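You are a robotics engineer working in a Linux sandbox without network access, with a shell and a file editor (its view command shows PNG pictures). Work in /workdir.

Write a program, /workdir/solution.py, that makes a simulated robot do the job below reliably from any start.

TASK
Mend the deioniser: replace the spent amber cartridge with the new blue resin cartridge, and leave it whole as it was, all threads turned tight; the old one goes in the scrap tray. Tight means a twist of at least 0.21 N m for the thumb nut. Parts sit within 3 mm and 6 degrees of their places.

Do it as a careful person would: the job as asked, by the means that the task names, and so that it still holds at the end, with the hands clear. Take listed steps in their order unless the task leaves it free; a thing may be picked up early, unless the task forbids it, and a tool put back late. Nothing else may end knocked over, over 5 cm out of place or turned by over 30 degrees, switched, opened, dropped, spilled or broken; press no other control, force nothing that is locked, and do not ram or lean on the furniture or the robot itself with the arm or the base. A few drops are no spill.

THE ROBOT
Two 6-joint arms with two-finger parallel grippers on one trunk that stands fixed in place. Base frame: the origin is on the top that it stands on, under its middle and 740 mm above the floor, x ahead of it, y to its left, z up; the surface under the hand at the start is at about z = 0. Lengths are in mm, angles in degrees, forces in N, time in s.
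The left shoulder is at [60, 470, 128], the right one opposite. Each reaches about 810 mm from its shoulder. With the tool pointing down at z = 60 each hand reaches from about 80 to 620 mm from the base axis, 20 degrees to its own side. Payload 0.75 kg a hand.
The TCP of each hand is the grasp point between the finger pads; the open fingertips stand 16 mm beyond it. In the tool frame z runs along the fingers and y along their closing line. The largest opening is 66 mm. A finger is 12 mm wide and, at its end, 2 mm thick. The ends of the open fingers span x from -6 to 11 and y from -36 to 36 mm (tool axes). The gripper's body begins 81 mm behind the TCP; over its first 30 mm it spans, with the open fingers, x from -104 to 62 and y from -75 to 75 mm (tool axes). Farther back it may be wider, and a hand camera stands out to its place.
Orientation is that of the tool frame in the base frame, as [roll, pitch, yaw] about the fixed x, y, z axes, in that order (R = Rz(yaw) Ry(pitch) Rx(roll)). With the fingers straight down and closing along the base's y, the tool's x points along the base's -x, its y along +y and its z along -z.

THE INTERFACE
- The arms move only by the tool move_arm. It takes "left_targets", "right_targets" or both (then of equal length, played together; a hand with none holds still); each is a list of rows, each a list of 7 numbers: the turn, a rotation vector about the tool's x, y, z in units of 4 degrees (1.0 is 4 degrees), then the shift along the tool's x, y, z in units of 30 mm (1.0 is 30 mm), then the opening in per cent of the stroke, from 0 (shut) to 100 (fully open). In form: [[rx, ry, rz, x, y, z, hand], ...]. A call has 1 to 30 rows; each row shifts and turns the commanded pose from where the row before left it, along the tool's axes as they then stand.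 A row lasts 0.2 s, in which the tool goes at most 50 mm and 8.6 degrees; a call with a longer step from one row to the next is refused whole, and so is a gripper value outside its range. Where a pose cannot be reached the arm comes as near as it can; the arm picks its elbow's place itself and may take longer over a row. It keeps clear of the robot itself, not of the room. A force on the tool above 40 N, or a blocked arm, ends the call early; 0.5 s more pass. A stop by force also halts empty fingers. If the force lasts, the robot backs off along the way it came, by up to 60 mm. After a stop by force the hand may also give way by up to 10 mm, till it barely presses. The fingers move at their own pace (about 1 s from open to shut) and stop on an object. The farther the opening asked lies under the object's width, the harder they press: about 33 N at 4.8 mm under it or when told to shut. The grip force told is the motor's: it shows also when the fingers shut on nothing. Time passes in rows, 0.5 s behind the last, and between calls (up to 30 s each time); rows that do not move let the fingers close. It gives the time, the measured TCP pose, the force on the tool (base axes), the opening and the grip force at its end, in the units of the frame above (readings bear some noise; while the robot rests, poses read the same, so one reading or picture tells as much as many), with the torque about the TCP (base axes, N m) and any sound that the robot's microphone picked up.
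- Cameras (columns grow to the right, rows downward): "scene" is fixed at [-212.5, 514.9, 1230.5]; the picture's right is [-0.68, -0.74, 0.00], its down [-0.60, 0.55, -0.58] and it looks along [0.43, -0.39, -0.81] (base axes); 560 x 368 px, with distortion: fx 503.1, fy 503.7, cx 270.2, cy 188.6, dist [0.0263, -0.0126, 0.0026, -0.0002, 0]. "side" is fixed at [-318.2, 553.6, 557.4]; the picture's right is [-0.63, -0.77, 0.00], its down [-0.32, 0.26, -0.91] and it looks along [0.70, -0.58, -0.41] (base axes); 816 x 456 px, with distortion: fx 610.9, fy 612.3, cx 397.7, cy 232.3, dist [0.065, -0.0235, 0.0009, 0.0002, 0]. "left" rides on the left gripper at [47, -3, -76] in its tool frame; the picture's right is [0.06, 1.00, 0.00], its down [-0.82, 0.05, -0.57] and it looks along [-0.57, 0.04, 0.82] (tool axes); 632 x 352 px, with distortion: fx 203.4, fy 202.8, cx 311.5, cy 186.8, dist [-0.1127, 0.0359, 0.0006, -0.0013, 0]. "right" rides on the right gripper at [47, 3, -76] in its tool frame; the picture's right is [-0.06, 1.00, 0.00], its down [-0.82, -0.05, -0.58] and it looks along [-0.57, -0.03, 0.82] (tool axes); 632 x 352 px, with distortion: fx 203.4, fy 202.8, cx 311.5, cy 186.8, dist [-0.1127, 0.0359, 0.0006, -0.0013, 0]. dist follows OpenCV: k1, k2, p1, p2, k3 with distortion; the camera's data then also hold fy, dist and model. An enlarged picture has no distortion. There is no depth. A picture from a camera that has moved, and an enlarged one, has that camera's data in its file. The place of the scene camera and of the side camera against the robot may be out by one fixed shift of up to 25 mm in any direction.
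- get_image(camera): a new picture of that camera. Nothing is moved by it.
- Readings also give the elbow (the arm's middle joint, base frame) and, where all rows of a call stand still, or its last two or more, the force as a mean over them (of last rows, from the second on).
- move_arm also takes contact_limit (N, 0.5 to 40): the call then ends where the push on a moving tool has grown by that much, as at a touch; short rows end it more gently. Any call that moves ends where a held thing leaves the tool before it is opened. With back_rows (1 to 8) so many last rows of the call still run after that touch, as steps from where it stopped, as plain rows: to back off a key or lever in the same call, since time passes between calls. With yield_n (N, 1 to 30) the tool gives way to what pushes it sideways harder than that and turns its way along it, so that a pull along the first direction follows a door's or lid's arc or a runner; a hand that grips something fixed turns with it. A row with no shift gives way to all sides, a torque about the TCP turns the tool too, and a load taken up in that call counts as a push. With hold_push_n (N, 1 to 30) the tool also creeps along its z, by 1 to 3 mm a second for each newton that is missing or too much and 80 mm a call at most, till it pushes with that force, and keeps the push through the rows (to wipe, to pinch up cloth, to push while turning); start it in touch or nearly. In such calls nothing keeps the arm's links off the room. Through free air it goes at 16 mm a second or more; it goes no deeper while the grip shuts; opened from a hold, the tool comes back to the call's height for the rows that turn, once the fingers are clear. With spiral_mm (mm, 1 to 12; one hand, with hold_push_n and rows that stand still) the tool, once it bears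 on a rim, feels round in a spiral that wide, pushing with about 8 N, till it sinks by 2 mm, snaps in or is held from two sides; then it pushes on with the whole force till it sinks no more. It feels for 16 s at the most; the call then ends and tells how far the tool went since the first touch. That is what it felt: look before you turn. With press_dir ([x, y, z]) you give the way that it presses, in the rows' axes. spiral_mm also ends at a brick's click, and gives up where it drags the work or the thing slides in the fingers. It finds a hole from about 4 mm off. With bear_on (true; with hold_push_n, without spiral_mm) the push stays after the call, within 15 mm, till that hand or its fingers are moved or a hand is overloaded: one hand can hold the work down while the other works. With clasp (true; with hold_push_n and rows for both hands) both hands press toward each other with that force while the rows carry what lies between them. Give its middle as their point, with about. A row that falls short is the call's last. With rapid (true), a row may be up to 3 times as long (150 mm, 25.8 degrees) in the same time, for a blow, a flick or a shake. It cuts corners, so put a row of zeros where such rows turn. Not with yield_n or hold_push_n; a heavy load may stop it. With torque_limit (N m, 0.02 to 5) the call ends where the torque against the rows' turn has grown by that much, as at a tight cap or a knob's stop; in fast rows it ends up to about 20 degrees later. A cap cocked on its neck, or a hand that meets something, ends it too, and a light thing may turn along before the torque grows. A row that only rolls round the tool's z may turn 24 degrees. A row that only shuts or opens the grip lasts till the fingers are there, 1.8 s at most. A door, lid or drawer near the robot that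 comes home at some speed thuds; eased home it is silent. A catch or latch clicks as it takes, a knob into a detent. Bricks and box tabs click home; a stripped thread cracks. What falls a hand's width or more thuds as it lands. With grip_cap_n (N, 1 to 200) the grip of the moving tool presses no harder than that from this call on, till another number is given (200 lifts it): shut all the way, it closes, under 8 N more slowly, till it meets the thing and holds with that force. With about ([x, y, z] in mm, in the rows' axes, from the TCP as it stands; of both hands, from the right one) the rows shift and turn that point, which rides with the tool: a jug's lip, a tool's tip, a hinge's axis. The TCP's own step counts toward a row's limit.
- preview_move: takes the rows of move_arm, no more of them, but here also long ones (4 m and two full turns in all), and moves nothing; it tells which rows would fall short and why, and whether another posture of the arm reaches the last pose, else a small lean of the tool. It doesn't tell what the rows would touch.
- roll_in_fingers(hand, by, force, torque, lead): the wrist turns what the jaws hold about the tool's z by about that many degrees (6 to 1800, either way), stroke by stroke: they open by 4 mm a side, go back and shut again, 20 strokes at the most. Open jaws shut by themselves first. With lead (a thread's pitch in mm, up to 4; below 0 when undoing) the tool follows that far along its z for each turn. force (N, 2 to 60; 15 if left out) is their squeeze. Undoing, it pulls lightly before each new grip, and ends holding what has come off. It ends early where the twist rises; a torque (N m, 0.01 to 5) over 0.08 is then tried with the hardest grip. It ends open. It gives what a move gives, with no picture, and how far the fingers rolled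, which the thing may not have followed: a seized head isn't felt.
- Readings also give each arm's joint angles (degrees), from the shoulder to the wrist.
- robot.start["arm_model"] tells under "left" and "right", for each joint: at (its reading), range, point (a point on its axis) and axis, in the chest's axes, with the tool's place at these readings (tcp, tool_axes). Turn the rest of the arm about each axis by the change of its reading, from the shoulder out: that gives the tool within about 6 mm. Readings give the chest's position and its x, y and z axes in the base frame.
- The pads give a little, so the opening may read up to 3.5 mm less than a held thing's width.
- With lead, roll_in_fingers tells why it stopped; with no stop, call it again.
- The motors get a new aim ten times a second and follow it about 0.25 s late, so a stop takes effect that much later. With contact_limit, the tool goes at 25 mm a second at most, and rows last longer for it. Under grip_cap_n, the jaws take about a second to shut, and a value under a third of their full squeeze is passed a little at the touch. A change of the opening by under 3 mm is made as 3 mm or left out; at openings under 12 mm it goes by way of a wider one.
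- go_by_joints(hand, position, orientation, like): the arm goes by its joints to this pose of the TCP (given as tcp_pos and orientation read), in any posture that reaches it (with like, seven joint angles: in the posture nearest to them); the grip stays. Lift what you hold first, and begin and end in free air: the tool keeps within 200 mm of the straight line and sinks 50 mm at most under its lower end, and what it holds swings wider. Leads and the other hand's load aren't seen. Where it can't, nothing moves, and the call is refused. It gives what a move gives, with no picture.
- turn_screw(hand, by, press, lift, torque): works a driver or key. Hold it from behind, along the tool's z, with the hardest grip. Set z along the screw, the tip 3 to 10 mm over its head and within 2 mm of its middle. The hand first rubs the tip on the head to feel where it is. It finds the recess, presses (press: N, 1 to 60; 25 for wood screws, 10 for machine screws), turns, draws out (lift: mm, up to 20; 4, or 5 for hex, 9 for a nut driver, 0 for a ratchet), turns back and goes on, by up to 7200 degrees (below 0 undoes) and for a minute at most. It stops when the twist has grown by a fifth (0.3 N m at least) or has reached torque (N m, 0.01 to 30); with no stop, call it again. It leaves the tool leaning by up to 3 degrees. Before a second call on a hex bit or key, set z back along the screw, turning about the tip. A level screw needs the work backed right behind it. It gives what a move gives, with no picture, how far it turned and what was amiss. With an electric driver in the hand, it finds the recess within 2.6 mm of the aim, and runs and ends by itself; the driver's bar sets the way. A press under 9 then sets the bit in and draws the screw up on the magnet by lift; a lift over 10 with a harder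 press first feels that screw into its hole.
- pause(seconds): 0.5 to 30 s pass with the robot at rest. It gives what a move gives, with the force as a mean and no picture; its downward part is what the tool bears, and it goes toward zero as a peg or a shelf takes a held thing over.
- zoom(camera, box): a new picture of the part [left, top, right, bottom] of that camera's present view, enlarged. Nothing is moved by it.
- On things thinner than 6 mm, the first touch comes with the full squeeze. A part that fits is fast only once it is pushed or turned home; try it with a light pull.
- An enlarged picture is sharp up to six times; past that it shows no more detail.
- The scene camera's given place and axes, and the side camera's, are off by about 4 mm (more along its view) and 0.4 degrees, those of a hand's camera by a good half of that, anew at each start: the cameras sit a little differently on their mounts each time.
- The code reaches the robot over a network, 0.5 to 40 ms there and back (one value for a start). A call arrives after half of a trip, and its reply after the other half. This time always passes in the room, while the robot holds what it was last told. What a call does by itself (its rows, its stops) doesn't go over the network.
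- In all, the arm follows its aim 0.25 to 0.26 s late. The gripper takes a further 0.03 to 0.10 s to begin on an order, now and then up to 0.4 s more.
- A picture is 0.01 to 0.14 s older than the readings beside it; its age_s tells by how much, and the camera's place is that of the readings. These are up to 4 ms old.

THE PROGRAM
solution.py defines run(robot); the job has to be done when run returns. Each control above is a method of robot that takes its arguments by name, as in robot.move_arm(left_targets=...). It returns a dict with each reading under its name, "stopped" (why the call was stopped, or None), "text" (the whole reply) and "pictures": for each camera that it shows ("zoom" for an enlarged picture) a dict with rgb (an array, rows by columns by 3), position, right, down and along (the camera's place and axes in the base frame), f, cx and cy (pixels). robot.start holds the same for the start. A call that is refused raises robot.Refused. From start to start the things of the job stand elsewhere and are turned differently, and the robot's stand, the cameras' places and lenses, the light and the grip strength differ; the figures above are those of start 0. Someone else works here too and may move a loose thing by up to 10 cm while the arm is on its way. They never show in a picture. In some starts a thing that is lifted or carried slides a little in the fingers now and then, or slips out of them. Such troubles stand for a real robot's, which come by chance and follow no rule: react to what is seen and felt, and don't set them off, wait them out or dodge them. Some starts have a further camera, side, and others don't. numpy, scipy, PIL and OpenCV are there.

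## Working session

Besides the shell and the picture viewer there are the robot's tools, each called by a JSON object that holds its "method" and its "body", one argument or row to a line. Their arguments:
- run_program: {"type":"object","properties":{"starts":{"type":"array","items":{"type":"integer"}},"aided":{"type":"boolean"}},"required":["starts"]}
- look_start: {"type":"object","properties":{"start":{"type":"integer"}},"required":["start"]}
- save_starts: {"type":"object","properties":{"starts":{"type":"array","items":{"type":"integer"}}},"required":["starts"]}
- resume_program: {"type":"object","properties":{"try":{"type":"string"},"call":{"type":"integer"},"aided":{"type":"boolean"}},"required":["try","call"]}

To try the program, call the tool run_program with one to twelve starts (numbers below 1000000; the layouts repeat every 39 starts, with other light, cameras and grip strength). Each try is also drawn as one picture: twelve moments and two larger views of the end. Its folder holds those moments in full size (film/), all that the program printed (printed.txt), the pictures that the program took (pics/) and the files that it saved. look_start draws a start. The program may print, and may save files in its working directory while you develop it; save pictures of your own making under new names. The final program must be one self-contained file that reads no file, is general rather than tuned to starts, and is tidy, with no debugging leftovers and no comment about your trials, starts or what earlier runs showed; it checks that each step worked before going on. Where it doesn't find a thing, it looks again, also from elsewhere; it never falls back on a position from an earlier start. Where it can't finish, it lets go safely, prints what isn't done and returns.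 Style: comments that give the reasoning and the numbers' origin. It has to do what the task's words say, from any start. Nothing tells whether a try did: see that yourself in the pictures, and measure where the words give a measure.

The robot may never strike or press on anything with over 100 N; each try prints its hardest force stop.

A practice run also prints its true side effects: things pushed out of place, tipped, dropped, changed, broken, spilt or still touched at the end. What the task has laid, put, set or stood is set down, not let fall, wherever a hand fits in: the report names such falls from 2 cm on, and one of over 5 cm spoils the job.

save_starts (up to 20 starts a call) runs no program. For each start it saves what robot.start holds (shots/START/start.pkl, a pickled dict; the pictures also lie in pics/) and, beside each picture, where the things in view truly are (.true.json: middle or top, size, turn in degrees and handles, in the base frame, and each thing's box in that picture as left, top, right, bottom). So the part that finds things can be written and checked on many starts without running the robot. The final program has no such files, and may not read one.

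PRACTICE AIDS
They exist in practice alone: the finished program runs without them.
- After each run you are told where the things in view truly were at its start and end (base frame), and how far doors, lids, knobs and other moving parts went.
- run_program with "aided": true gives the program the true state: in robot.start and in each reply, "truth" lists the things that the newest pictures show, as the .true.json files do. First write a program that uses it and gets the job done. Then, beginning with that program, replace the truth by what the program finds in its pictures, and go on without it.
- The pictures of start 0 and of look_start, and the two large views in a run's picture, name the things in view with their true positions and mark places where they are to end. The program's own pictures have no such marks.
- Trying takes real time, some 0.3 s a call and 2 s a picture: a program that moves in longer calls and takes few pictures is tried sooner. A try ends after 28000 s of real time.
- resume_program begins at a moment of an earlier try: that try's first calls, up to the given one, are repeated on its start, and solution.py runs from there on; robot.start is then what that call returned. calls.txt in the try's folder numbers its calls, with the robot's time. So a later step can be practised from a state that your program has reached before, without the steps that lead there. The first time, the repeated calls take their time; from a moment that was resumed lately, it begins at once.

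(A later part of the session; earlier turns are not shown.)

```bash
cd /workdir && wc -l src/*.py && cat build.py && ls dev dev/bak && cat dev/cfg.json
```

```text
  169 src/a_geom.py
  224 src/b_vis.py
  114 src/b_wfind.py
  336 src/c_arm.py
  264 src/d_bench.py
  383 src/e_job.py
  349 src/f_job.py
 1839 total
import sys,glob
text='\n\n'.join(open(f).read().rstrip('\n')+'\n' for f in sorted(glob.glob('/workdir/src/*.py')))
open('/workdir/dev/sol.py','w').write(text)
for h in sys.argv[1:]: text+='\n\n'+open('/workdir/dev/'+h+'.py').read()
open('/workdir/solution.py','w').write(text)
print(len(text.split('\n')),'lines')
dev:
__pycache__
arm0.py
ba.py
bak
cfg.json
e1.py
e2.py
e_job_v1.py
ed.py
fing.py
fm.py
h.py
h_survey.py
lv.sh
ns.py
o1.py
o2.py
off.py
ov.py
pv.py
rob.py
sol.py
sum.py
t1.py
t10.py
t11.py
t12.py
t13.py
t14.py
t15.py
t16.py
t17.py
t18.py
t2.py
t3.py
t4.py
t5.py
t6.py
t7.py
t8.py
t9.py
tq.py
tri.py
truths.pkl
vis.py
x1.py
x2.py
x3.py
x4.py
x5.py
x6.py
x7.py
x8.py
x9.py

dev/bak:
e_job_drag.py
src_040
src_043
src_046
src_057
src_065
src_074
src_083
{"draw":0}
```

```bash
cd /workdir && cat src/a_geom.py src/b_vis.py
```

```text
"""Mend the deioniser: swap the spent amber cartridge for the blue one.

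The left arm does the whole job. It takes off the thumb nuts, the sleeves and the head and sets them
on free table, moves the seal from the amber cartridge to the blue one (which comes without), stands
the amber one in the scrap tray and the blue one in the cup, and builds the rest up again.

Every place comes from the hand camera: known shapes are fitted to the edges in its pictures. The same
fits calibrate the arm, whose readings are some degrees off. Units are mm, N and N m; angles are in
radians inside, and in degrees where a name or a comment says so. Poses are 4 x 4 matrices.
"""
import itertools
from collections import namedtuple

import cv2
import numpy as np
from numpy.linalg import inv, norm, solve
from scipy.spatial.transform import Rotation


class Trouble(Exception):
    """A step cannot be done."""


# ---------------------------------------------------------------- poses

def rotation(vector):
    return cv2.Rodrigues(np.array(vector, float))[0]


def rotvec(R):
    return Rotation.from_matrix(R).as_rotvec()


def frame(R=np.eye(3), p=(0, 0, 0)):
    T = np.eye(4)
    T[:3, :3], T[:3, 3] = R, p
    return T


def at(x, y, z=0, yaw=0):
    """An upright pose; yaw in degrees."""
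    return frame(rotation([0, 0, np.radians(yaw)]), [x, y, z])


def pitch(degrees):
    return frame(rotation([0, np.radians(degrees), 0]))


def hand_pose(p, yaw, lean=0):
    """Fingers down at p, the camera looking towards yaw; lean swings the fingertips that way (degrees)."""
    return at(*p, yaw) @ pitch(180 - lean)


def heading(T):
    """The yaw of an upright pose or a hand pose, in degrees."""
    return np.degrees(np.arctan2(-T[0, 1], T[1, 1]))


def wrap(degrees):
    return (degrees + 180) % 360 - 180


def apply(T, points):
    return np.asarray(points, float) @ T[:3, :3].T + T[:3, 3]


def unit(v):
    return v / np.maximum(norm(v, axis=-1, keepdims=True), 1e-9)


def gap(A, B):
    """Shift and turn that take B to A, in base axes."""
    return np.r_[A[:3, 3] - B[:3, 3], rotvec(A[:3, :3] @ B[:3, :3].T)]


def nudge(T, step):
    return frame(rotation(step[3:]) @ T[:3, :3], T[:3, 3] + step[:3])


def raised(T, dz):
    return at(0, 0, dz) @ T


def levelled(T):
    """T with its z axis set exactly up, down or level, whichever is nearest."""
    axis = T[:3, 2]
    rest = unit(axis * ([0, 0, 1] if abs(axis[2]) > .7 else [1, 1, 0]))
    return nudge(T, np.r_[0, 0, 0, unit(np.cross(axis, rest)) * np.arccos(min(1, axis @ rest))])


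def twist(step, centre):
    """The motion that turns by step[3:] about centre and shifts by step[:3]."""
    R = rotation(step[3:])
    return frame(R, centre - R @ centre + step[:3])


# ---------------------------------------------------------------- the parts

# Colours are multiples of the table's grey, which takes out the light and the camera's colour cast.
TABLE, BRASS, SLATE, BEIGE, BLACK, WHITE, STEEL, AMBER, BLUE, RED, HOLE = np.array([
    (1, 1, 1), (.95, .68, .18), (.48, .51, .56), (1.1, 1.08, .98), (.27, .27, .27), (1.25, 1.25, 1.25),
    (.85, .85, .87), (1.3, .75, .2), (.35, .45, 1.15), (.85, .22, .18), (.2, .2, .2)])


def can(radius, z0, z1, colour, x=0, y=0):
    return 'can', np.array([x, y, (z0 + z1) / 2]), np.array([radius, radius, (z1 - z0) / 2]), colour


def box(length, width, z0, z1, colour):
    return 'box', np.array([0, 0, (z0 + z1) / 2]), np.array([length / 2, width / 2, (z1 - z0) / 2]), colour


def cartridge(colour):
    return [can(20, 0, 11, WHITE), can(19.95, 11, 59.4, colour), can(20, 59.4, 69.5, WHITE),
            can(6.95, 69.5, 83.2, WHITE)]


# Outlines as the cameras see them, measured by triangulation; z = 0 is each part's underside.
SHAPES = {
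    'base': [box(239.2, 83.9, 1, 22, BEIGE)] + [can(3.9, 22, 133.5, STEEL, x) for x in (-100, 100)]
            + [can(24.15, 22, 32.1, BLACK, x) for x in (-58, 0, 58)],
    'carbon': cartridge(BLACK), 'fine': cartridge(WHITE), 'amber': cartridge(AMBER), 'blue': cartridge(BLUE),
    'seal': [can(13.5, 0, 5, RED)],  # what shows through its bore would mislead, so that is left out
    'head': [box(229.6, 41.6, .4, 16, SLATE)] + [can(5.2, 15.9, 16.02, HOLE, x) for x in (-100, 100)],
    'sleeve': [can(9.8, 0, 9.8, STEEL), can(5.4, 9.7, 9.82, HOLE)],
    'nut': [can(8.5, 0, 5.3, BRASS), can(14.95, 5.3, 16, BRASS), can(4.2, 15.9, 16.02, HOLE)],
    'tray': [box(89, 123, 1, 23, RED), box(73, 139, 1, 23, RED)] + [can(8, 1, 23, RED, x, y) for x in (-36.5, 36.5) for y in (-61.5, 61.5)],
}
# Where each part belongs in the frame of the base: x runs from the carbon to the fine filter cartridge.
HOME = {
    'base': at(0, 0), 'carbon': at(-58, 0, 22), 'fine': at(58, 0, 22), 'amber': at(0, 0, 22), 'blue': at(0, 0, 22),
    'seal 1': at(-58, 0, 92), 'seal': at(0, 0, 92), 'seal 2': at(58, 0, 92), 'head': at(0, 0, 97),
    'sleeve 1': at(-100, 0, 113), 'sleeve 2': at(100, 0, 113), 'nut 1': at(-100, 0, 123), 'nut 2': at(100, 0, 123),
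}
SEAL_ON_CARTRIDGE = [can(13.5, 69.5, 75, RED)]
# The instruction board with the easel behind it, in the frame of its sheet; 10 mm wider each way for the doubt in its place.
BOARD = [('box', np.array([0, 75, 148]), np.array([220, 65, 149]), WHITE)]
ROD_TOP, SHOULDER_OF_CARTRIDGE = 134, 70


def kind(name):
    return name.split()[0]


def shape(name):
    return SHAPES[kind(name)]


def biggest(solids):
    return max(solids, key=lambda solid: solid[2].prod())


def height(name):
    return max(centre[2] + half[2] for _, centre, half, _ in shape(name))


def distance(points, parts):
    """How far each point is from the nearest of parts, a list of (solids, pose); below 0 inside."""
    nearest = np.full(points.shape[:-1], np.inf)
    for solids, T in parts:
        local = apply(inv(T), points)
        for form, centre, half, _ in solids:
            d = abs(local - centre) - half
            if form == 'can':
                d = np.stack([norm((local - centre)[..., :2], axis=-1) - half[0], d[..., 2]], -1)
            nearest = np.minimum(nearest, norm(np.maximum(d, 0), axis=-1) + np.minimum(d.max(-1), 0))
    return nearest


# ---------------------------------------------------------------- seeing

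# Brightness, red against green, yellow against blue.
OPPONENT = np.array([[.33, .33, .33], [1, -1, 0], [.5, .5, -1]])
# One finger as two convex pieces, in tool axes, y counted from its pad: (x, z, (y, y)).
FINGER = [np.array([(x, y, z) for x, z, ys in piece for y in ys], float) for piece in (
    [(8.6, 17.1, (0, 2)), (-1.2, 17.1, (0, 2)), (19, -36, (5, 26)), (19, -55, (6, 26)), (-27, -53, (6.5, 24))],
    [(19, -36, (6, 24)), (27, -42, (6, 25)), (30, -62, (6, 26)), (-27, -53, (6.5, 24)), (-30, -70, (7, 24)),
     (19, -72, (6, 24))])]
# The outline of a fingertip against the table, from its outer flank round to its inner one.
FINGERTIP = np.array([(15, 16.3, -15), (8.6, 1.9, 17.1), (8, -.07, 17.1), (-1.15, -.14, 17.05), (-12.6, 3.06, -14.4)])


class View:
    """A picture with its camera."""

    def __init__(self, picture, grey=None):
        rgb = np.asarray(picture['rgb'], float)
        self.size = np.array(rgb.shape[1::-1])
        axes = np.c_[picture['right'], picture['down'], picture['along']]
        self.pose = frame(Rotation.from_matrix(axes).as_matrix(), picture['position'])
        self.f = np.array([picture['f'], picture.get('fy', picture['f'])])
        self.centre = np.array([picture['cx'], picture['cy']])
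        self.lens = np.array(picture.get('dist', [0] * 5), float)
        if grey is None:  # most of what is bright is table
            pixels = rgb.reshape(-1, 3)[::7]
            bright = pixels[pixels.mean(1) >= np.percentile(pixels.mean(1), 55)]
            balanced = bright / np.median(bright, 0)
            grey = np.median(bright[np.ptp(balanced, axis=1) <= .2 * balanced.mean(1)], 0)
        self.grey, self.zoom = grey, 1
        self.image = cv2.GaussianBlur((rgb / grey @ OPPONENT.T).astype(np.float32), (0, 0), .7)
        self.free = np.ones(rgb.shape[:2], np.uint8)

    def project(self, points):
        c = apply(inv(self.pose), points)
        x, y = (np.clip(c[..., i] / np.maximum(c[..., 2], 1e-3), -2.5, 2.5) for i in (0, 1))
        k1, k2, p1, p2, k3 = self.lens
        r = x * x + y * y
        g = 1 + r * (k1 + r * (k2 + r * k3))
        bent = np.stack([x * g + 2 * p1 * x * y + p2 * (r + 2 * x * x), y * g + p1 * (r + 2 * y * y) + 2 * p2 * x * y], -1)
        return bent * self.f + self.centre

    def hide_fingers(self, width):
        """Mask the fingers; the pose must be that in the tool frame."""
        for side, piece in itertools.product((-1, 1), FINGER):
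            P = (piece + [0, width / 2, 0]) * [1, side, 1]
            P = np.concatenate([P[:, None] * t + P * (1 - t) for t in (.15, .3, .5)]).reshape(-1, 3)  # the lens bends edges
            cv2.fillConvexPoly(self.free, cv2.convexHull(np.round(self.project(P)).astype(np.int32)), 0)
        side = 2 * int(.012 * self.f[0]) + 3  # about 1 mm more at the fingertips
        self.free = cv2.erode(self.free, np.ones((side, side), np.uint8))

    def sample(self, uv):
        uv = uv.astype(np.float32)
        return cv2.remap(self.image, uv[..., 0], uv[..., 1], cv2.INTER_LINEAR, borderMode=cv2.BORDER_REPLICATE)

    def sees(self, uv, border=3):
        inside = ((uv > border) & (uv < self.size - 1 - border)).all(-1)
        uv = np.clip(uv, 0, self.size - 1).astype(int)
        return inside & (self.free[uv[..., 1], uv[..., 0]] > 0)


def cast(parts, eye, points):
    """Range and colour of what a ray from eye towards each point meets first."""
    rays = unit(points - eye)
    nearest, colours = np.full(len(points), np.inf), np.tile(TABLE, (len(points), 1))
    for solids, T in parts:
        origin, d = apply(inv(T), eye), rays @ T[:3, :3]
        d = np.where(abs(d) < 1e-9, 1e-9, d)
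        for form, centre, half, colour in solids:
            o = origin - centre
            near, far = np.sort([(-half - o) / d, (half - o) / d], 0)
            if form == 'can':
                a, b = (d[:, :2] ** 2).sum(1), d[:, :2] @ o[:2]
                square = b * b - a * (o[:2] @ o[:2] - half[0] ** 2)
                root = np.sqrt(np.maximum(square, 0))
                wall, leave = (-b - root) / a, np.where(square > 0, (-b + root) / a, -1)
            else:
                wall, leave = near[:, :2].max(1), far[:, :2].min(1)
            t = np.maximum(wall, near[:, 2])
            hit = (t < np.minimum(leave, far[:, 2])) & (t > 0) & (t < nearest)
            nearest[hit] = t[hit]
            colours[hit] = colour * np.where(wall[hit] > near[hit, 2], .8, 1)[:, None]  # walls get less light
    return nearest, colours


def outline(solid, eye, step):
    """Points on a solid's edges and silhouette, and the edge's direction at each."""
    form, centre, half, _ = solid
    points, ways, lines = [], [], []
    if form == 'can':
        a = np.linspace(0, 2 * np.pi, int(np.clip(2 * np.pi * half[0] / step, 12, 72)), endpoint=False)
        for z in (-1, 1):
            points.append(half * np.c_[np.cos(a), np.sin(a), 0 * a + z])
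            ways.append(np.c_[-np.sin(a), np.cos(a), 0 * a])
        o = eye - centre
        if norm(o[:2]) > 1.05 * half[0]:
            for a in np.arctan2(o[1], o[0]) + np.array([-1, 1]) * np.arccos(half[0] / norm(o[:2])):
                lines.append([half * [np.cos(a), np.sin(a), z] for z in (-1, 1)])
    else:
        for k, a, b in itertools.product(range(3), (-1, 1), (-1, 1)):
            lines.append([half * np.roll([end, a, b], k) for end in (-1, 1)])
    for a, b in lines:
        n = int(min(norm(b - a) / step, 60))
        points.append(a + (b - a) * (np.arange(n)[:, None] + .5) / max(n, 1))
        ways.append(np.tile(unit(b - a), (n, 1)))
    return np.concatenate(points) + centre, np.concatenate(ways)


def part_edges(view, parts, others):
    """The edges of parts that the view should show: points, ways along and across, and the step in colour.

    The last array marks edges that the light may turn either way: weak ones, and those of metal and of holes.
    """
    eye = view.pose[:3, 3]
    P, along, either = [], [], []
    for solids, T in parts:
        local = apply(inv(T), eye)
        for solid in solids:
            points, ways = outline(solid, local, 5 * norm(local - solid[1]) / view.f[0])  # every 5 px
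            P.append(apply(T, points))
            along.append(ways @ T[:3, :3].T)
            either.append([any(solid[3] is colour for colour in (BRASS, STEEL, HOLE))] * len(points))
    P, along, either = map(np.concatenate, (P, along, either))
    keep = view.sees(view.project(P)) & ((P - eye) @ view.pose[:3, 2] > 15)
    P, along, either = P[keep], along[keep], either[keep]
    reach, across = norm(P - eye, axis=1), unit(np.cross(along, P - eye))
    wide = 2.5 * reach[:, None] / view.f[0]  # an edge with another within 2.5 px is too blurred to use
    ranges, colours = cast(parts + others, eye, np.concatenate([P + o * across for o in (-wide, -.2, .2, wide)]))
    ranges, colours = ranges.reshape(4, -1), colours.reshape(4, -1, 3) @ OPPONENT.T
    before, step, behind = np.diff(colours, axis=0)
    size = norm(step, axis=1)
    keep = (ranges[1:3].max(0) > reach - 1) & (size > .09) & (norm(before, axis=1) + norm(behind, axis=1) < size / 2)
    return P[keep], along[keep], across[keep], step[keep], (either | (size < .45))[keep]


def finger_edges(view, motion):
    """The same for the two fingertips, which are dark against the table."""
    P, along, inner = [], [], []
    for side in (-1, 1):
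        corners = (FINGERTIP + [0, view.width / 2, 0]) * [1, side, 1]
        for a, b, t in ((1, 0, np.linspace(.05, .9, 20)), (2, 3, np.linspace(.2, .8, 6)), (3, 4, np.linspace(.05, .95, 20))):
            P.append(corners[a] + np.outer(t, corners[b] - corners[a]))
            along.append(np.tile(unit(corners[b] - corners[a]), (len(t), 1)))
            inner.append(np.tile([2, side * (view.width / 2 + 4), 2], (len(t), 1)))
    P, inner = apply(motion, np.concatenate(P)), apply(motion, np.concatenate(inner))
    along = np.concatenate(along) @ motion[:3, :3].T
    across = unit(np.cross(along, P - view.pose[:3, 3]))
    across *= np.sign(((P - inner) * across).sum(1))[:, None]
    keep = view.sees(view.project(P))
    return P[keep], along[keep], across[keep], np.tile([.6, 0, 0], (keep.sum(), 1)), np.zeros(keep.sum(), bool)


def match(view, P, along, across, step, either, reach):
    """Search up to reach px across each edge for its step in colour: normals, offsets and weights."""
    uv = view.project(P)
    tangent = unit(view.project(P + .1 * along) - uv)
    normal = tangent[:, ::-1] * [1, -1]
    normal *= np.sign(((view.project(P + .1 * across) - uv) * normal).sum(1))[:, None]
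    offsets = np.arange(-reach - 2, reach + 3.)
    line = uv[:, None] + offsets[:, None] * normal[:, None]
    colours = sum(view.sample(line + k * tangent[:, None]) for k in (-1.5, 0, 1.5)) / 3
    change = (colours[:, 2:] - colours[:, :-2]) / 2 * view.sees(line[:, 1:-1], 1)[..., None]
    slope = np.where(either[:, None], norm(change, axis=2), np.einsum('ijk,ik->ij', change, unit(step)))
    size, middle = np.where(either, .3, norm(step, axis=1)), slope[:, 1:-1]
    peaks = (middle >= slope[:, :-2]) & (middle > slope[:, 2:])
    merit = np.minimum(middle / (.02 + .1 * size[:, None]), 1.3) * peaks * np.exp(-.7 * (offsets[2:-2] / reach) ** 2)
    best = merit.argmax(1)
    a, b, c = (slope[np.arange(len(P)), best + k] for k in range(3))
    found = (merit.max(1) > 0) & (b > .008 + .035 * np.minimum(size, .45))  # well above the grain
    offset = offsets[best + 2] + .5 * (a - c) / np.minimum(a - 2 * b + c, -1e-6)
    return normal, np.where(found, offset, 0), found * np.clip(b / .07, 0, 1)


class Fit:
    """The small motion about centre that lays edges(view, motion) on the pictures.

    prior is that motion's covariance beforehand, cov afterwards; score is the share of the edge points
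    that the pictures bear out, least the same for the level direction that is worst off: the sides of a long
    part fit however far it is shifted along them. The search narrows from pass to pass and drops what does not agree.
    Reaches and offsets are in pixels of the picture as it is before any enlarging. The outline may look
    larger or smaller by swell mm; blur does that to a small part, and it must not be taken for range.
    """

    def __init__(self, views, edges, centre, prior, reaches, swell=.01):
        self.step, self.cov, self.score, self.count, self.least = np.zeros(6), prior, 0, 0, 0
        self.motion, stiffness = np.eye(4), np.pad(inv(prior), (0, 1))
        stiffness[6, 6] = swell ** -2
        for reach in reaches:
            rows = []
            for view in views:
                P, *rest = edges(view, self.motion)
                if len(P):
                    normal, offset, weight = match(view, P, *rest, round(reach * view.zoom))
                    G = np.stack([((view.project(P + .05 * e) - view.project(P)) * normal).sum(1) / .05 for e in np.eye(3)], 1)
                    out = P - apply(self.motion, centre)
                    grow = (G * out).sum(1) / norm(out, axis=1).mean()
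                    rows.append(np.c_[np.c_[G, np.cross(out, G), grow, offset] / view.zoom, weight])
            if not rows:
                self.score = self.count = 0
                return
            rows = np.concatenate(rows)
            J, offset, weight, d = rows[:, :7], rows[:, 7], rows[:, 8], np.zeros(7)
            for scale in np.geomspace(reach, max(.6, reach / 4), 5):
                w = weight / (1 + ((offset - J @ d) / scale) ** 2) ** 2 / (1.4 + scale) ** 2
                H = J.T @ (J * w[:, None]) + stiffness
                d = solve(H, J.T @ (w * offset) - stiffness[:, :6] @ self.step)
            self.step = np.r_[self.step[:3] + d[:3], rotvec(rotation(d[3:6]) @ rotation(self.step[3:]))]
            agree = (weight > 0) & (abs(offset - J @ d) < 1.1)
            self.motion, self.cov, self.score, self.count = twist(self.step, centre), inv(H)[:6, :6], agree.mean(), agree.sum()
            ways = unit(J[:, :2])
            self.least = np.linalg.eigvals(solve(ways.T @ ways + np.eye(2), ways[agree].T @ ways[agree])).real.min()


def fit_parts(views, parts, others, centre, prior, reaches, swell=.01):
    return Fit(views, lambda view, motion: part_edges(view, [(solids, motion @ T) for solids, T in parts], others),
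               centre, prior, reaches, swell)


def spread(shift, degrees, T=np.eye(4)):
    """Covariance of a small motion, from standard deviations along and about the axes of T."""
    B = np.kron(np.eye(2), T[:3, :3]) * np.r_[shift, np.radians(degrees)]
    return B @ B.T
```

```bash
cd /workdir && cat src/b_wfind.py src/c_arm.py
```

```text
# ---------------------------------------------------------------- searching

def level_grid(centre, z, radius, cell):
    steps = cell * np.arange(-int(radius / cell), int(radius / cell) + 1)
    return np.stack(np.meshgrid(steps + centre[0], steps + centre[1], [z], indexing='ij'), -1)[:, :, 0]


def likeness(colours, colour):
    """1 where the colour is the same, falling to 0; brightness counts little, since shade changes it."""
    wanted, level = OPPONENT @ colour, np.maximum(colours[..., 0], .05)
    hue = norm(colours[..., 1:] / level[..., None] - wanted[1:] / wanted[0], axis=-1)
    return np.exp(-(hue / (.07 + .4 * norm(wanted[1:] / wanted[0]))) ** 2 - (np.log(level / wanted[0]) / .55) ** 2)


def patches(view, parts, others, centre, radius, count, floor=None):
    """The best few level poses at which the biggest solid of each part covers a patch of its colour.

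    With a map of the floor, places deep in the table's clutter are left out.
    """
    marks = [(biggest(solids), T) for solids, T in parts]
    cell = np.clip(marks[0][0][2][1] / 6, 1.5, 4)
    span = max(half.max() + norm(apply(T, c)[:2]) for (_, c, half, _), T in marks) + 6 * cell
    yaws = range(0, 180, 5 if marks[0][0][0] == 'box' or marks[1:] else 30 if abs(marks[0][1][2, 2]) < .7 else 180)
    responses = 0
    for solid, T in marks:
        z, colour = apply(T, solid[1])[2], solid[3]
        grid, plan = level_grid(centre, z, radius + span, cell), level_grid((0, 0), z, span, cell)
        uv = view.project(grid)
        colours, seen = view.sample(uv), view.sees(uv)
        if colour is STEEL:  # it mirrors the table's grey, so it is told by edges that run every way
            like, margin = np.sqrt(np.clip(cv2.cornerMinEigenVal(colours[..., 0], 5) / .012, 0, 1)), 3
        else:
            like, margin = likeness(colours, colour), 0
        seen &= like > .1
        if others:
            seen[seen] = cast(others, view.pose[:3, 3], grid[seen])[0] > norm(grid[seen] - view.pose[:3, 3], axis=1) + 3
        like *= seen
        outside = [(distance(plan, [([solid], at(0, 0, 0, yaw) @ T)]) - margin) / cell for yaw in yaws]
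        kernels = [(d < 0) / (d < 0).sum() - (abs(d - 1.5) < 1.5) / (abs(d - 1.5) < 1.5).sum() for d in outside]
        responses = responses + np.array([cv2.filter2D(like.astype(np.float32), -1, kernel) for kernel in kernels])
    response, half_width = responses.max(0), marks[0][0][2][1]
    response[norm(grid[..., :2] - centre, np.inf, -1) > radius] = 0
    if floor:
        response[floor.room(grid) < -10 - 2 * half_width] = 0
    for _ in range(count):
        i, j = np.unravel_index(response.argmax(), response.shape)
        if response[i, j] < .05:
            return
        yield at(*grid[i, j, :2], 0, yaws[responses[:, i, j].argmax()])
        response[norm(grid - grid[i, j], axis=-1) < 2 * half_width] = 0


def scan(view, solids, T, others, reach):
    """T shifted level, by up to reach mm, to where most of the edges meet their step in colour."""
    P, _, across, step, either = part_edges(view, [(solids, T)], others)
    if not len(P):
        return T
    pixel = view.zoom * norm(T[:3, 3] - view.pose[:3, 3]) / view.f[0]
    shifts = level_grid((0, 0), 0, reach, max(.7, pixel / 2)).reshape(-1, 1, 3)
    change = np.subtract(*(view.sample(view.project(P + shifts + side * pixel * across)) for side in (.7, -.7)))
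    slope = np.where(either, norm(change, axis=2), (change * unit(step)).sum(2))
    return at(*shifts[np.clip(slope, 0, .1).sum(1).argmax(), 0]) @ T


def find_board(views):
    """The instruction board, an A3 sheet that leans back by 27 degrees and faces the robot: the middle of its foot.

    It is brighter than the table along its foot and its sides.
    """
    t = np.linspace(.05, .95, 10)

    def border(inset):
        return np.concatenate([np.c_[420 * (t - .5), 0 * t, 0 * t + inset]]
                              + [np.c_[0 * t + side * (210 - inset), 0 * t, 297 * t] for side in (-1, 1)])
    places, rated = level_grid((500, 210), 0, 300, 10)[10:-10].reshape(-1, 1, 3), []
    for yaw in range(-105, -70, 5):
        T, merit = at(0, 0, 0, yaw) @ frame(rotation([np.radians(-27), 0, 0])), 0
        for view in views:
            inner, outer = (view.project(places + apply(T, border(inset))) for inset in (6, -10))
            step = np.clip(view.sample(inner)[..., 0] - view.sample(outer)[..., 0], -.05, .2)
            merit += (step * view.sees(inner) * view.sees(outer)).sum(1)
        rated.append((merit.max(), at(*places[merit.argmax(), 0]) @ T))
    return max(rated, key=lambda item: item[0])[1]


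class Floor:
    """A map of the table around the arm: how far each spot is from anything that is not known."""
    CENTRE, RADIUS, CELL = (300, 210), 460, 4

    def __init__(self, views, known, board):
        self.grid = level_grid(self.CENTRE, 0, self.RADIUS, self.CELL)
        self.bare = distance(self.grid + [0, 0, 10], known) < 20
        self.covered = distance(self.grid, [board]) < 0  # from the side, bare table shows under the easel
        self.add(views)

    def add(self, views):
        for view in views:
            level, eye, uv = np.maximum(view.image[..., 0], .05), view.pose[:3, 3], view.project(self.grid)
            slope = np.hypot(*np.gradient(cv2.GaussianBlur(np.log(level), (0, 0), .8)))
            plain = (slope < .022) & (norm(view.image[..., 1:], axis=-1) < .1 * level) & (level > .5)  # shadows are soft
            plain = cv2.remap(plain.astype(np.float32), uv.astype(np.float32), None, cv2.INTER_LINEAR) > .5
            plain &= view.sees(uv) & (norm((self.grid - eye)[..., :2], axis=-1) < .9 * eye[2])  # a flat view blurs too much
            # Plain faces of things are small; only a stretch that is plain 44 mm across counts as table.
            disc = cv2.getStructuringElement(cv2.MORPH_ELLIPSE, (11, 11))
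            self.bare |= cv2.morphologyEx(plain.astype(np.uint8), cv2.MORPH_OPEN, disc) > 0
        self.bare &= ~self.covered
        _, labels, stats, _ = cv2.connectedComponentsWithStats(self.bare.astype(np.uint8))
        bare = (self.bare & (stats[labels, cv2.CC_STAT_AREA] * self.CELL ** 2 > 100 ** 2)).astype(np.uint8)
        self.field = self.CELL * (cv2.distanceTransform(bare, cv2.DIST_L2, 3) - cv2.distanceTransform(1 - bare, cv2.DIST_L2, 3))

    def room(self, points):
        """The distance from what is not known, below 0 over it."""
        i = np.clip(np.round((points[..., :2] - self.grid[0, 0, :2]) / self.CELL).astype(int), 0, len(self.grid) - 1)
        return self.field[i[..., 0], i[..., 1]]
# ---------------------------------------------------------------- the arm

JOINTS = [0, 1, 3, 4, 5, 6]  # the third of the seven readings is no joint
PADS = np.array([0, 0, 12.])  # where the pads take a small part, in tool axes
ROLL = 160  # the wrist rolls 175 degrees either way; the rest is left for its offset and for corrections
# What the filter estimates, with its spread at the start: the offsets of the six joints, the sag of
# three, the table's height and slope, the tool's offset, a rest that is good only near one pose, and
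# x, y and yaw of the deioniser.
UNKNOWN = np.r_[np.radians([.5, .6, .6, 2.5, 2.5, 2.5, .3, .3, .3]), 1.5, np.radians([.2, .2]),
                .5, .5, 1, np.radians([.3] * 3), .4, .4, .4, np.radians([.12] * 3), 1, 1, .01]
LOCAL, DEVICE = slice(18, 24), slice(24, 27)
# A joint stops short of its aim by its friction; this much the stopping place varies from move to move.
SCATTER = np.radians([.09, .15, .17, .1, .13, .11])


class Arm:
    """The left arm: its true pose from readings and pictures, and moves that allow for sag and friction."""

    def __init__(self, robot):
        self.robot = robot
        model, chest = robot.start['arm_model']['left'], np.array(robot.start['chest position'])
        self.axes = unit(np.array(model['axis'], float)[JOINTS])
        self.points = np.array(model['point'])[JOINTS] + chest
        self.zero, self.limits = np.radians(model['at'])[JOINTS], np.radians(model['range'])[JOINTS]
        self.tool = frame(Rotation.from_matrix(np.transpose(model['tool_axes'])).as_matrix(), model['tcp'] + chest)
        self.shoulder = self.points[1]
        self.state, self.cov, self.origin = np.zeros(len(UNKNOWN)), np.diag(UNKNOWN ** 2), np.eye(4)
        self.mount, self.whole, self.opening = np.eye(4), None, 66
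        # Per joint: how its sag differs from the usual one, and its friction as a multiple of the usual one.
        self.habit = np.tile([0., 1], (6, 1))
        self.habit_cov = np.tile(np.diag([np.radians(.3), .25]) ** 2, (6, 1, 1))
        self.read = None
        self.take(robot.start)
        self.command = self.read

    # -- where it is

    def take(self, reply):
        read = frame(Rotation.from_euler('xyz', reply['left_orientation'], degrees=True).as_matrix(), reply['left_tcp_pos'])
        if self.read is not None:  # what was learnt about one pose fades with the way from it
            moved = gap(read, self.read)
            keep = np.exp(-norm(moved[:3]) / 150 - norm(moved[3:]) / 1.5)
            self.state[LOCAL] *= keep
            self.cov[LOCAL] *= keep
            self.cov[:, LOCAL] *= keep
            self.cov[LOCAL, LOCAL] += np.diag(UNKNOWN[LOCAL] ** 2) * (1 - keep ** 2)
            self.habit_cov[:, 0, 0] += np.radians(norm(moved[:3]) / 800 + norm(moved[3:]) / 12) ** 2 + 1e-7
        self.read, self.reply = read, reply
        self.q = self.solve(read, np.radians(reply['left_joint angles'])[JOINTS], lambda q: self.chain(q)[0])
        self.width, self.torque = reply['left_grip_width'], reply['left_wrist_torque'][2]
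        self.push = reply.get('left_mean force', reply['left_wrist_force'])[2]

    def chain(self, q):
        """Tool pose and Jacobian as the robot reckons them."""
        G, axes, points = np.eye(4), [], []
        for axis, point, angle in zip(self.axes, self.points, q - self.zero):
            axes.append(G[:3, :3] @ axis)
            points.append(apply(G, point))
            R = rotation(axis * angle)
            G = G @ frame(R, point - R @ point)
        T = G @ self.tool
        return T, np.c_[np.cross(axes, T[:3, 3] - np.array(points)), axes].T

    def true(self, q=None, state=None):
        """The tool's true pose at the readings q."""
        q, x = self.q if q is None else q, self.state if state is None else state
        offsets = x[:6].copy()
        offsets[[1, 2, 4]] += x[6:9] * (self.chain(q)[1][2, [1, 2, 4]] + [300, 250, 0]) / 300  # sag goes with the lever
        table = twist(np.r_[0, 0, x[9:12], 0], np.array([280., 200, 0]))
        return nudge(table @ self.chain(q + offsets)[0] @ twist(x[12:18], np.zeros(3)), x[LOCAL])

    def solve(self, T, q, pose):
        for _ in range(30):
            step = solve(self.chain(q)[1], gap(T, pose(q)))
            q = q + step * min(1, .3 / (abs(step).max() + 1e-9))
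            if abs(step).max() < 5e-5:
                return q
        raise Trouble('a place is out of reach')

    def aim(self, T, near=None):
        """The readings at which the tool truly is at T."""
        return self.solve(T, self.q if near is None else near, self.true)

    def bearing(self, p):
        return np.degrees(np.arctan2(p[1] - self.shoulder[1], p[0] - self.shoulder[0]))

    def radius(self, p):
        return norm(np.asarray(p)[..., :2] - self.shoulder[:2], axis=-1)

    def headroom(self, T):
        """How much higher than T the hand can go.

        The wrist lies 201 mm behind the TCP; the arm is 606 mm long up to it and needs some bend.
        """
        wrist = apply(T, [0, 0, -201])
        return np.sqrt(max(598 ** 2 - self.radius(wrist) ** 2, 0)) + self.shoulder[2] - wrist[2]

    def reaches(self, T):
        """Whether T is neither too far nor too near, and within the wrist's ranges.

        The wrist bends by 126 degrees at most. It has to stay bent downwards: straight, it would flip over.
        """
        wrist = apply(T, [0, 0, -201]) - self.shoulder
        rise = np.arctan2(wrist[2], norm(wrist[:2])) - np.arccos(min(1, norm(wrist) / 606))
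        x, y = unit(wrist[:2])
        forearm = np.array([x * np.cos(rise), y * np.cos(rise), np.sin(rise)])
        hinge = np.cross(forearm, T[:3, 2])
        return (self.headroom(T) > 0 and norm(wrist[:2]) > 125 and forearm @ T[:3, 2] > np.cos(np.radians(120))
                and hinge @ [-y, x, 0] > .15 and unit(hinge) @ T[:3, 1] > np.cos(np.radians(ROLL)))

    # -- calibration by pictures

    def anchor(self, T):
        """Start the estimate of the deioniser's place afresh at T."""
        self.origin = T
        self.state[DEVICE] = self.cov[DEVICE] = self.cov[:, DEVICE] = 0
        self.cov = self.loosened(15, 5)

    def loosened(self, shift, degrees):
        """The covariance if the deioniser may have moved by so much."""
        cov = self.cov.copy()
        cov[DEVICE, DEVICE] += np.diag([shift, shift, np.radians(degrees)]) ** 2
        return cov

    def device(self, state=None):
        x, y, yaw = (self.state if state is None else state)[DEVICE]
        return nudge(self.origin, np.array([x, y, 0, 0, 0, yaw]))

    def picture(self, around=None):
        """A view of the hand camera, enlarged about a point in tool axes if one is given."""
        if around is None:
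            view = self.whole = View(self.robot.get_image(camera='left')['pictures']['left'])
        else:
            half = np.array([115, 65])
            self.whole.pose = self.whole.local
            corner = np.clip(self.whole.project(np.array(around, float)) - half, 0, self.whole.size - 2 * half)
            reply = self.robot.zoom(camera='left', box=[int(v) for v in np.r_[corner, corner + 2 * half]])
            view = View(reply['pictures']['zoom'], self.whole.grey)
            view.zoom = view.f[0] / self.whole.f[0]
        view.pose = view.local = self.mount @ inv(self.read) @ view.pose
        view.q, view.width = self.q, self.width
        return view

    def look(self, close=None, whole=True):
        """Views in the base frame: the whole picture, and an enlarged one about the point close."""
        views = [self.picture()] if whole else []
        if close is not None:
            views.append(self.picture(apply(inv(self.true()), close)))
        for view in views:
            view.pose = view.local
            view.hide_fingers(self.width)
        return self.placed(views)

    def placed(self, views):
        for view in views:
            view.pose = self.true(view.q) @ view.local
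        return views

    def calibrate_camera(self):
        """The camera sits up to 5 mm off its place on the hand; the fingertips show by how much."""
        views = []
        for opening in (30, 66):
            self.grip(opening)
            views += [self.picture(), self.picture([0, 0, 0])]
        for view in views:
            view.pose = view.local
        fit = Fit(views, finger_edges, views[0].local[:3, 3], spread([2.5] * 3, [.3] * 3), (14, 9, 5, 3, 2, 2))
        if fit.score > .5:
            self.mount = inv(fit.motion) @ self.mount
        return fit.score > .5

    def sight(self, views, parts, others, reaches, pushed=None):
        """Fit the deioniser, given as parts in its own frame, to views taken at one pose.

        With pushed, a shift on the table, it is taken to have moved by about that much.
        """
        q, start, cov = views[0].q, self.state.copy(), self.cov
        if pushed is not None:
            start[DEVICE], cov = start[DEVICE] + [*pushed, 0], self.loosened(5, 2)
        tool, thing = self.true(q), self.device(start)

        def apparent(state):
            motion = tool @ inv(self.true(q, state)) @ self.device(state) @ inv(thing)
            return gap(motion @ tool, tool)
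        H = np.transpose([apparent(start + 1e-3 * step) / (1e-3 * step.max()) for step in np.diag(UNKNOWN)])
        prior = H @ cov @ H.T
        fit = fit_parts(self.placed(views), [(solids, thing @ T) for solids, T in parts], others, tool[:3, 3], prior, reaches)
        gain = cov @ H.T @ inv(prior)  # a Kalman step shares the fit out between the deioniser's place and the arm's errors
        cov = cov - gain @ (prior - fit.cov) @ gain.T
        fit.estimate = start + gain @ fit.step, (cov + cov.T) / 2
        return fit

    # -- moving

    def usual(self, q):
        """Each joint's usual sag and friction, as lags behind its aim; the shoulder's grow with the reach."""
        r = self.radius(self.chain(q)[0][:3, 3])
        return np.radians([[0, .9 - .0037 * r, 0, .15, 0, 0], [.3, max(.3, .0016 * r), .42, .18, .15, .3]]).T

    def sag(self, q):
        return self.usual(q)[:, 0] + self.habit[:, 0]

    def friction(self, q):
        return self.usual(q)[:, 1] * self.habit[:, 1]

    def play(self, poses, openings=None, **options):
        """Command poses, one a row. The robot takes shifts to 0.1 mm, so the same rounding is kept here."""
        rows, trail = [], [self.command]
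        for T, opening in zip(poses, openings or [self.opening] * len(poses)):
            step = inv(trail[-1]) @ T
            turn, shift = np.round(np.degrees(rotvec(step[:3, :3])), 2), np.round(step[:3, 3], 1)
            rows.append([*turn / 4, *shift / 30, opening / .66])
            trail.append(trail[-1] @ frame(rotation(np.radians(turn)), shift))
        self.take(self.robot.move_arm(left_targets=np.clip(rows, -100, 100).tolist(), **options))
        self.command, self.opening = trail[-1], opening
        stopped = self.reply['stopped'] or 'out of reach' in self.reply['text'] and 'a place is out of reach'
        if stopped:  # the command then lies on the rows' line, as far along as the tool got
            way = [nudge(a, gap(b, a) * t) for a, b in zip(trail, trail[1:]) for t in np.linspace(0, 1, 25)]
            self.command = min(way, key=lambda T: norm(gap(T, self.read) * [1, 1, 1, 100, 100, 100]))
            self.habit_cov[:, 0, 0] += np.radians(.5) ** 2
        return stopped

    def send(self, aims, free=True, ways=None):
        """Command joint aims. After a move through free air, learn from the joints that moved in ways."""
        poses = []
        for T in [self.chain(aim)[0] for aim in aims]:
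            last = poses[-1] if poses else self.command
            step = gap(T, last)
            n = int(max(norm(step[:3]) / 48, np.degrees(norm(step[3:])) / 8.4)) + 1  # a row's limits
            poses += [nudge(last, step * (i + 1) / n) for i in range(n)]
        for i in range(0, len(poses), 30):
            stopped = self.play(poses[i:i + 30])
            if stopped:
                raise Trouble(stopped)
        if free and ways is not None:
            usual = self.usual(self.q)
            for j in np.flatnonzero(ways):
                h, P = np.array([1, ways[j] * usual[j, 1]]), self.habit_cov[j]
                gain = P @ h / (h @ P @ h + SCATTER[j] ** 2)
                self.habit[j] += gain * (aims[-1][j] - self.q[j] - usual[j, 0] - h @ self.habit[j])
                self.habit_cov[j] = P - np.outer(gain, h @ P)

    def follow(self, path, free=True):
        """Go along true poses; each joint is aimed ahead by its sag and, the way it moves, its friction."""
        joints = [self.q]
        for T in path:
            joints.append(self.aim(T, joints[-1]))
        last, joints = joints[-1], np.clip(joints, self.limits[:, 0] + .03, self.limits[:, 1] - .03)
        if (joints[-1] != last).any():
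            raise Trouble('a place is out of reach')
        ways = np.sign(np.diff(joints, axis=0)) * (np.ptp(joints, axis=0) > np.radians(.15))
        aims = [q + self.sag(q) + way * self.friction(q) for q, way in zip(joints[1:], ways)]
        steady = (joints[-1] - joints[max(0, len(joints) - 5)]) * ways[-1] > np.radians(.6)
        self.send(aims, free, ways[-1] * steady)

    def glide(self, T, step=12, free=True):
        """Go straight to T in rows of step mm."""
        start = self.true()
        way = gap(T, start)
        n = int(max(norm(way[:3]) / step, np.degrees(norm(way[3:])) / 6)) + 1
        self.follow([nudge(start, way * (i + 1) / n) for i in range(n)], free)

    def settle(self, T, point, tolerance, yaw_degrees, tries, tilt_degrees=.9):
        """Bring a point of the tool within tolerance of where T has it; needs 8 mm of room to the sides.

        A stuck joint cannot creep, it jumps by 0.3 degrees or so. So those joints that can best mend the
        error back off upwards and come again, while the others are left stuck where they are.
        """
        scale = 1 / np.r_[tolerance, tolerance, 2, np.radians([tilt_degrees, tilt_degrees, yaw_degrees])]
        for _ in range(tries):
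            now, J = self.true(), self.chain(self.q)[1]
            error = scale * np.r_[apply(T, point) - apply(now, point), gap(T, now)[3:]]
            if max(norm(error[:2]), abs(error[2]), norm(error[3:5]), abs(error[5])) < 1:
                return True
            A = scale[:, None] * np.r_[J[:3] + np.cross(J[3:].T, now[:3, :3] @ point).T, J[3:]]

            def plan(chosen):
                step = np.linalg.lstsq(A * chosen, error, rcond=None)[0] * chosen
                return ((error - A @ step) ** 2).sum() + .6 * ((A * SCATTER * chosen) ** 2).sum(), step, chosen
            _, step, chosen = min((plan(np.array(c)) for c in itertools.product((0, 1), repeat=6) if any(c)), key=lambda p: p[0])
            aim, friction = self.q + step + self.sag(self.q), self.friction(self.q) * chosen
            back = (np.radians(.6) + 2 * friction) * chosen
            self.send([aim - back, aim - back, aim + (friction - back) / 2, aim + friction], ways=chosen)
        return False

    def above(self, T, depth):
        """The pose from which a plunge by depth ends at T."""
        q = self.aim(T)
        q[1] += depth / self.chain(q)[1][2, 1]
        return self.true(q)

    def plunge(self, depth, clear=3, force=7):
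        """Go down by depth (up, if below 0) or till something holds with about that force; tells how far.

        Only the shoulder turns. It is about as high as the work, so the way is nearly vertical, and the
        other joints stay stuck and add no error. Its spring gives 0.35 degrees per N m. The first clear
        mm go in one step.
        """
        q, start, way = self.q, self.true()[2, 3], np.sign(depth)
        lever, friction = -self.chain(q)[1][2, 1], self.friction(q)[1]
        aim = q + self.sag(q)
        aim[1] += way * (friction + min(abs(depth), clear) / lever)
        for _ in range(40):
            self.send([aim, aim])
            gone = way * (start - self.true()[2, 3])
            behind = way * (aim[1] - self.q[1] - self.sag(q)[1]) - friction
            if (gone > abs(depth) - .7 or way * self.push > force + 3
                    or behind > friction / 2 + np.radians(.35e-3 * force * lever)):
                break
            aim[1] += way * np.clip(abs(depth) - gone, 1.5, 2.5) / lever
        return gone

    def roll(self, degrees, dz=0, step=24, **options):
        """Turn about the fingers' axis, clockwise seen from above, and go dz along it."""
        n = int(abs(degrees) / step) + 1
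        return self.play([self.command @ at(0, 0, dz * (i + 1) / n, degrees * (i + 1) / n) for i in range(n)], **options)

    def clear_other_hand(self):
        """Move the right hand out to its own side, level, if it is near the left one's work."""
        start = self.robot.start
        way = np.array([0, -400 - start['right_tcp_pos'][1], 0])
        if way[1] < -50:
            n = int(norm(way) / 30) + 1
            shift = Rotation.from_euler('xyz', start['right_orientation'], degrees=True).inv().apply(way) / n / 30
            self.take(self.robot.move_arm(right_targets=[[0, 0, 0, *shift, 100]] * n))

    def relax(self):
        """Aim each joint where it stands, so that the tool neither presses nor springs when it lets go."""
        self.send([self.q + self.sag(self.q)])

    def grip(self, opening, force=None):
        options = {} if force is None else {'grip_cap_n': force}
        self.play([self.command] * 3, [opening] * 3, **options)
        self.habit_cov[1:3, 0, 0] += np.radians(.15) ** 2  # the load may change
```

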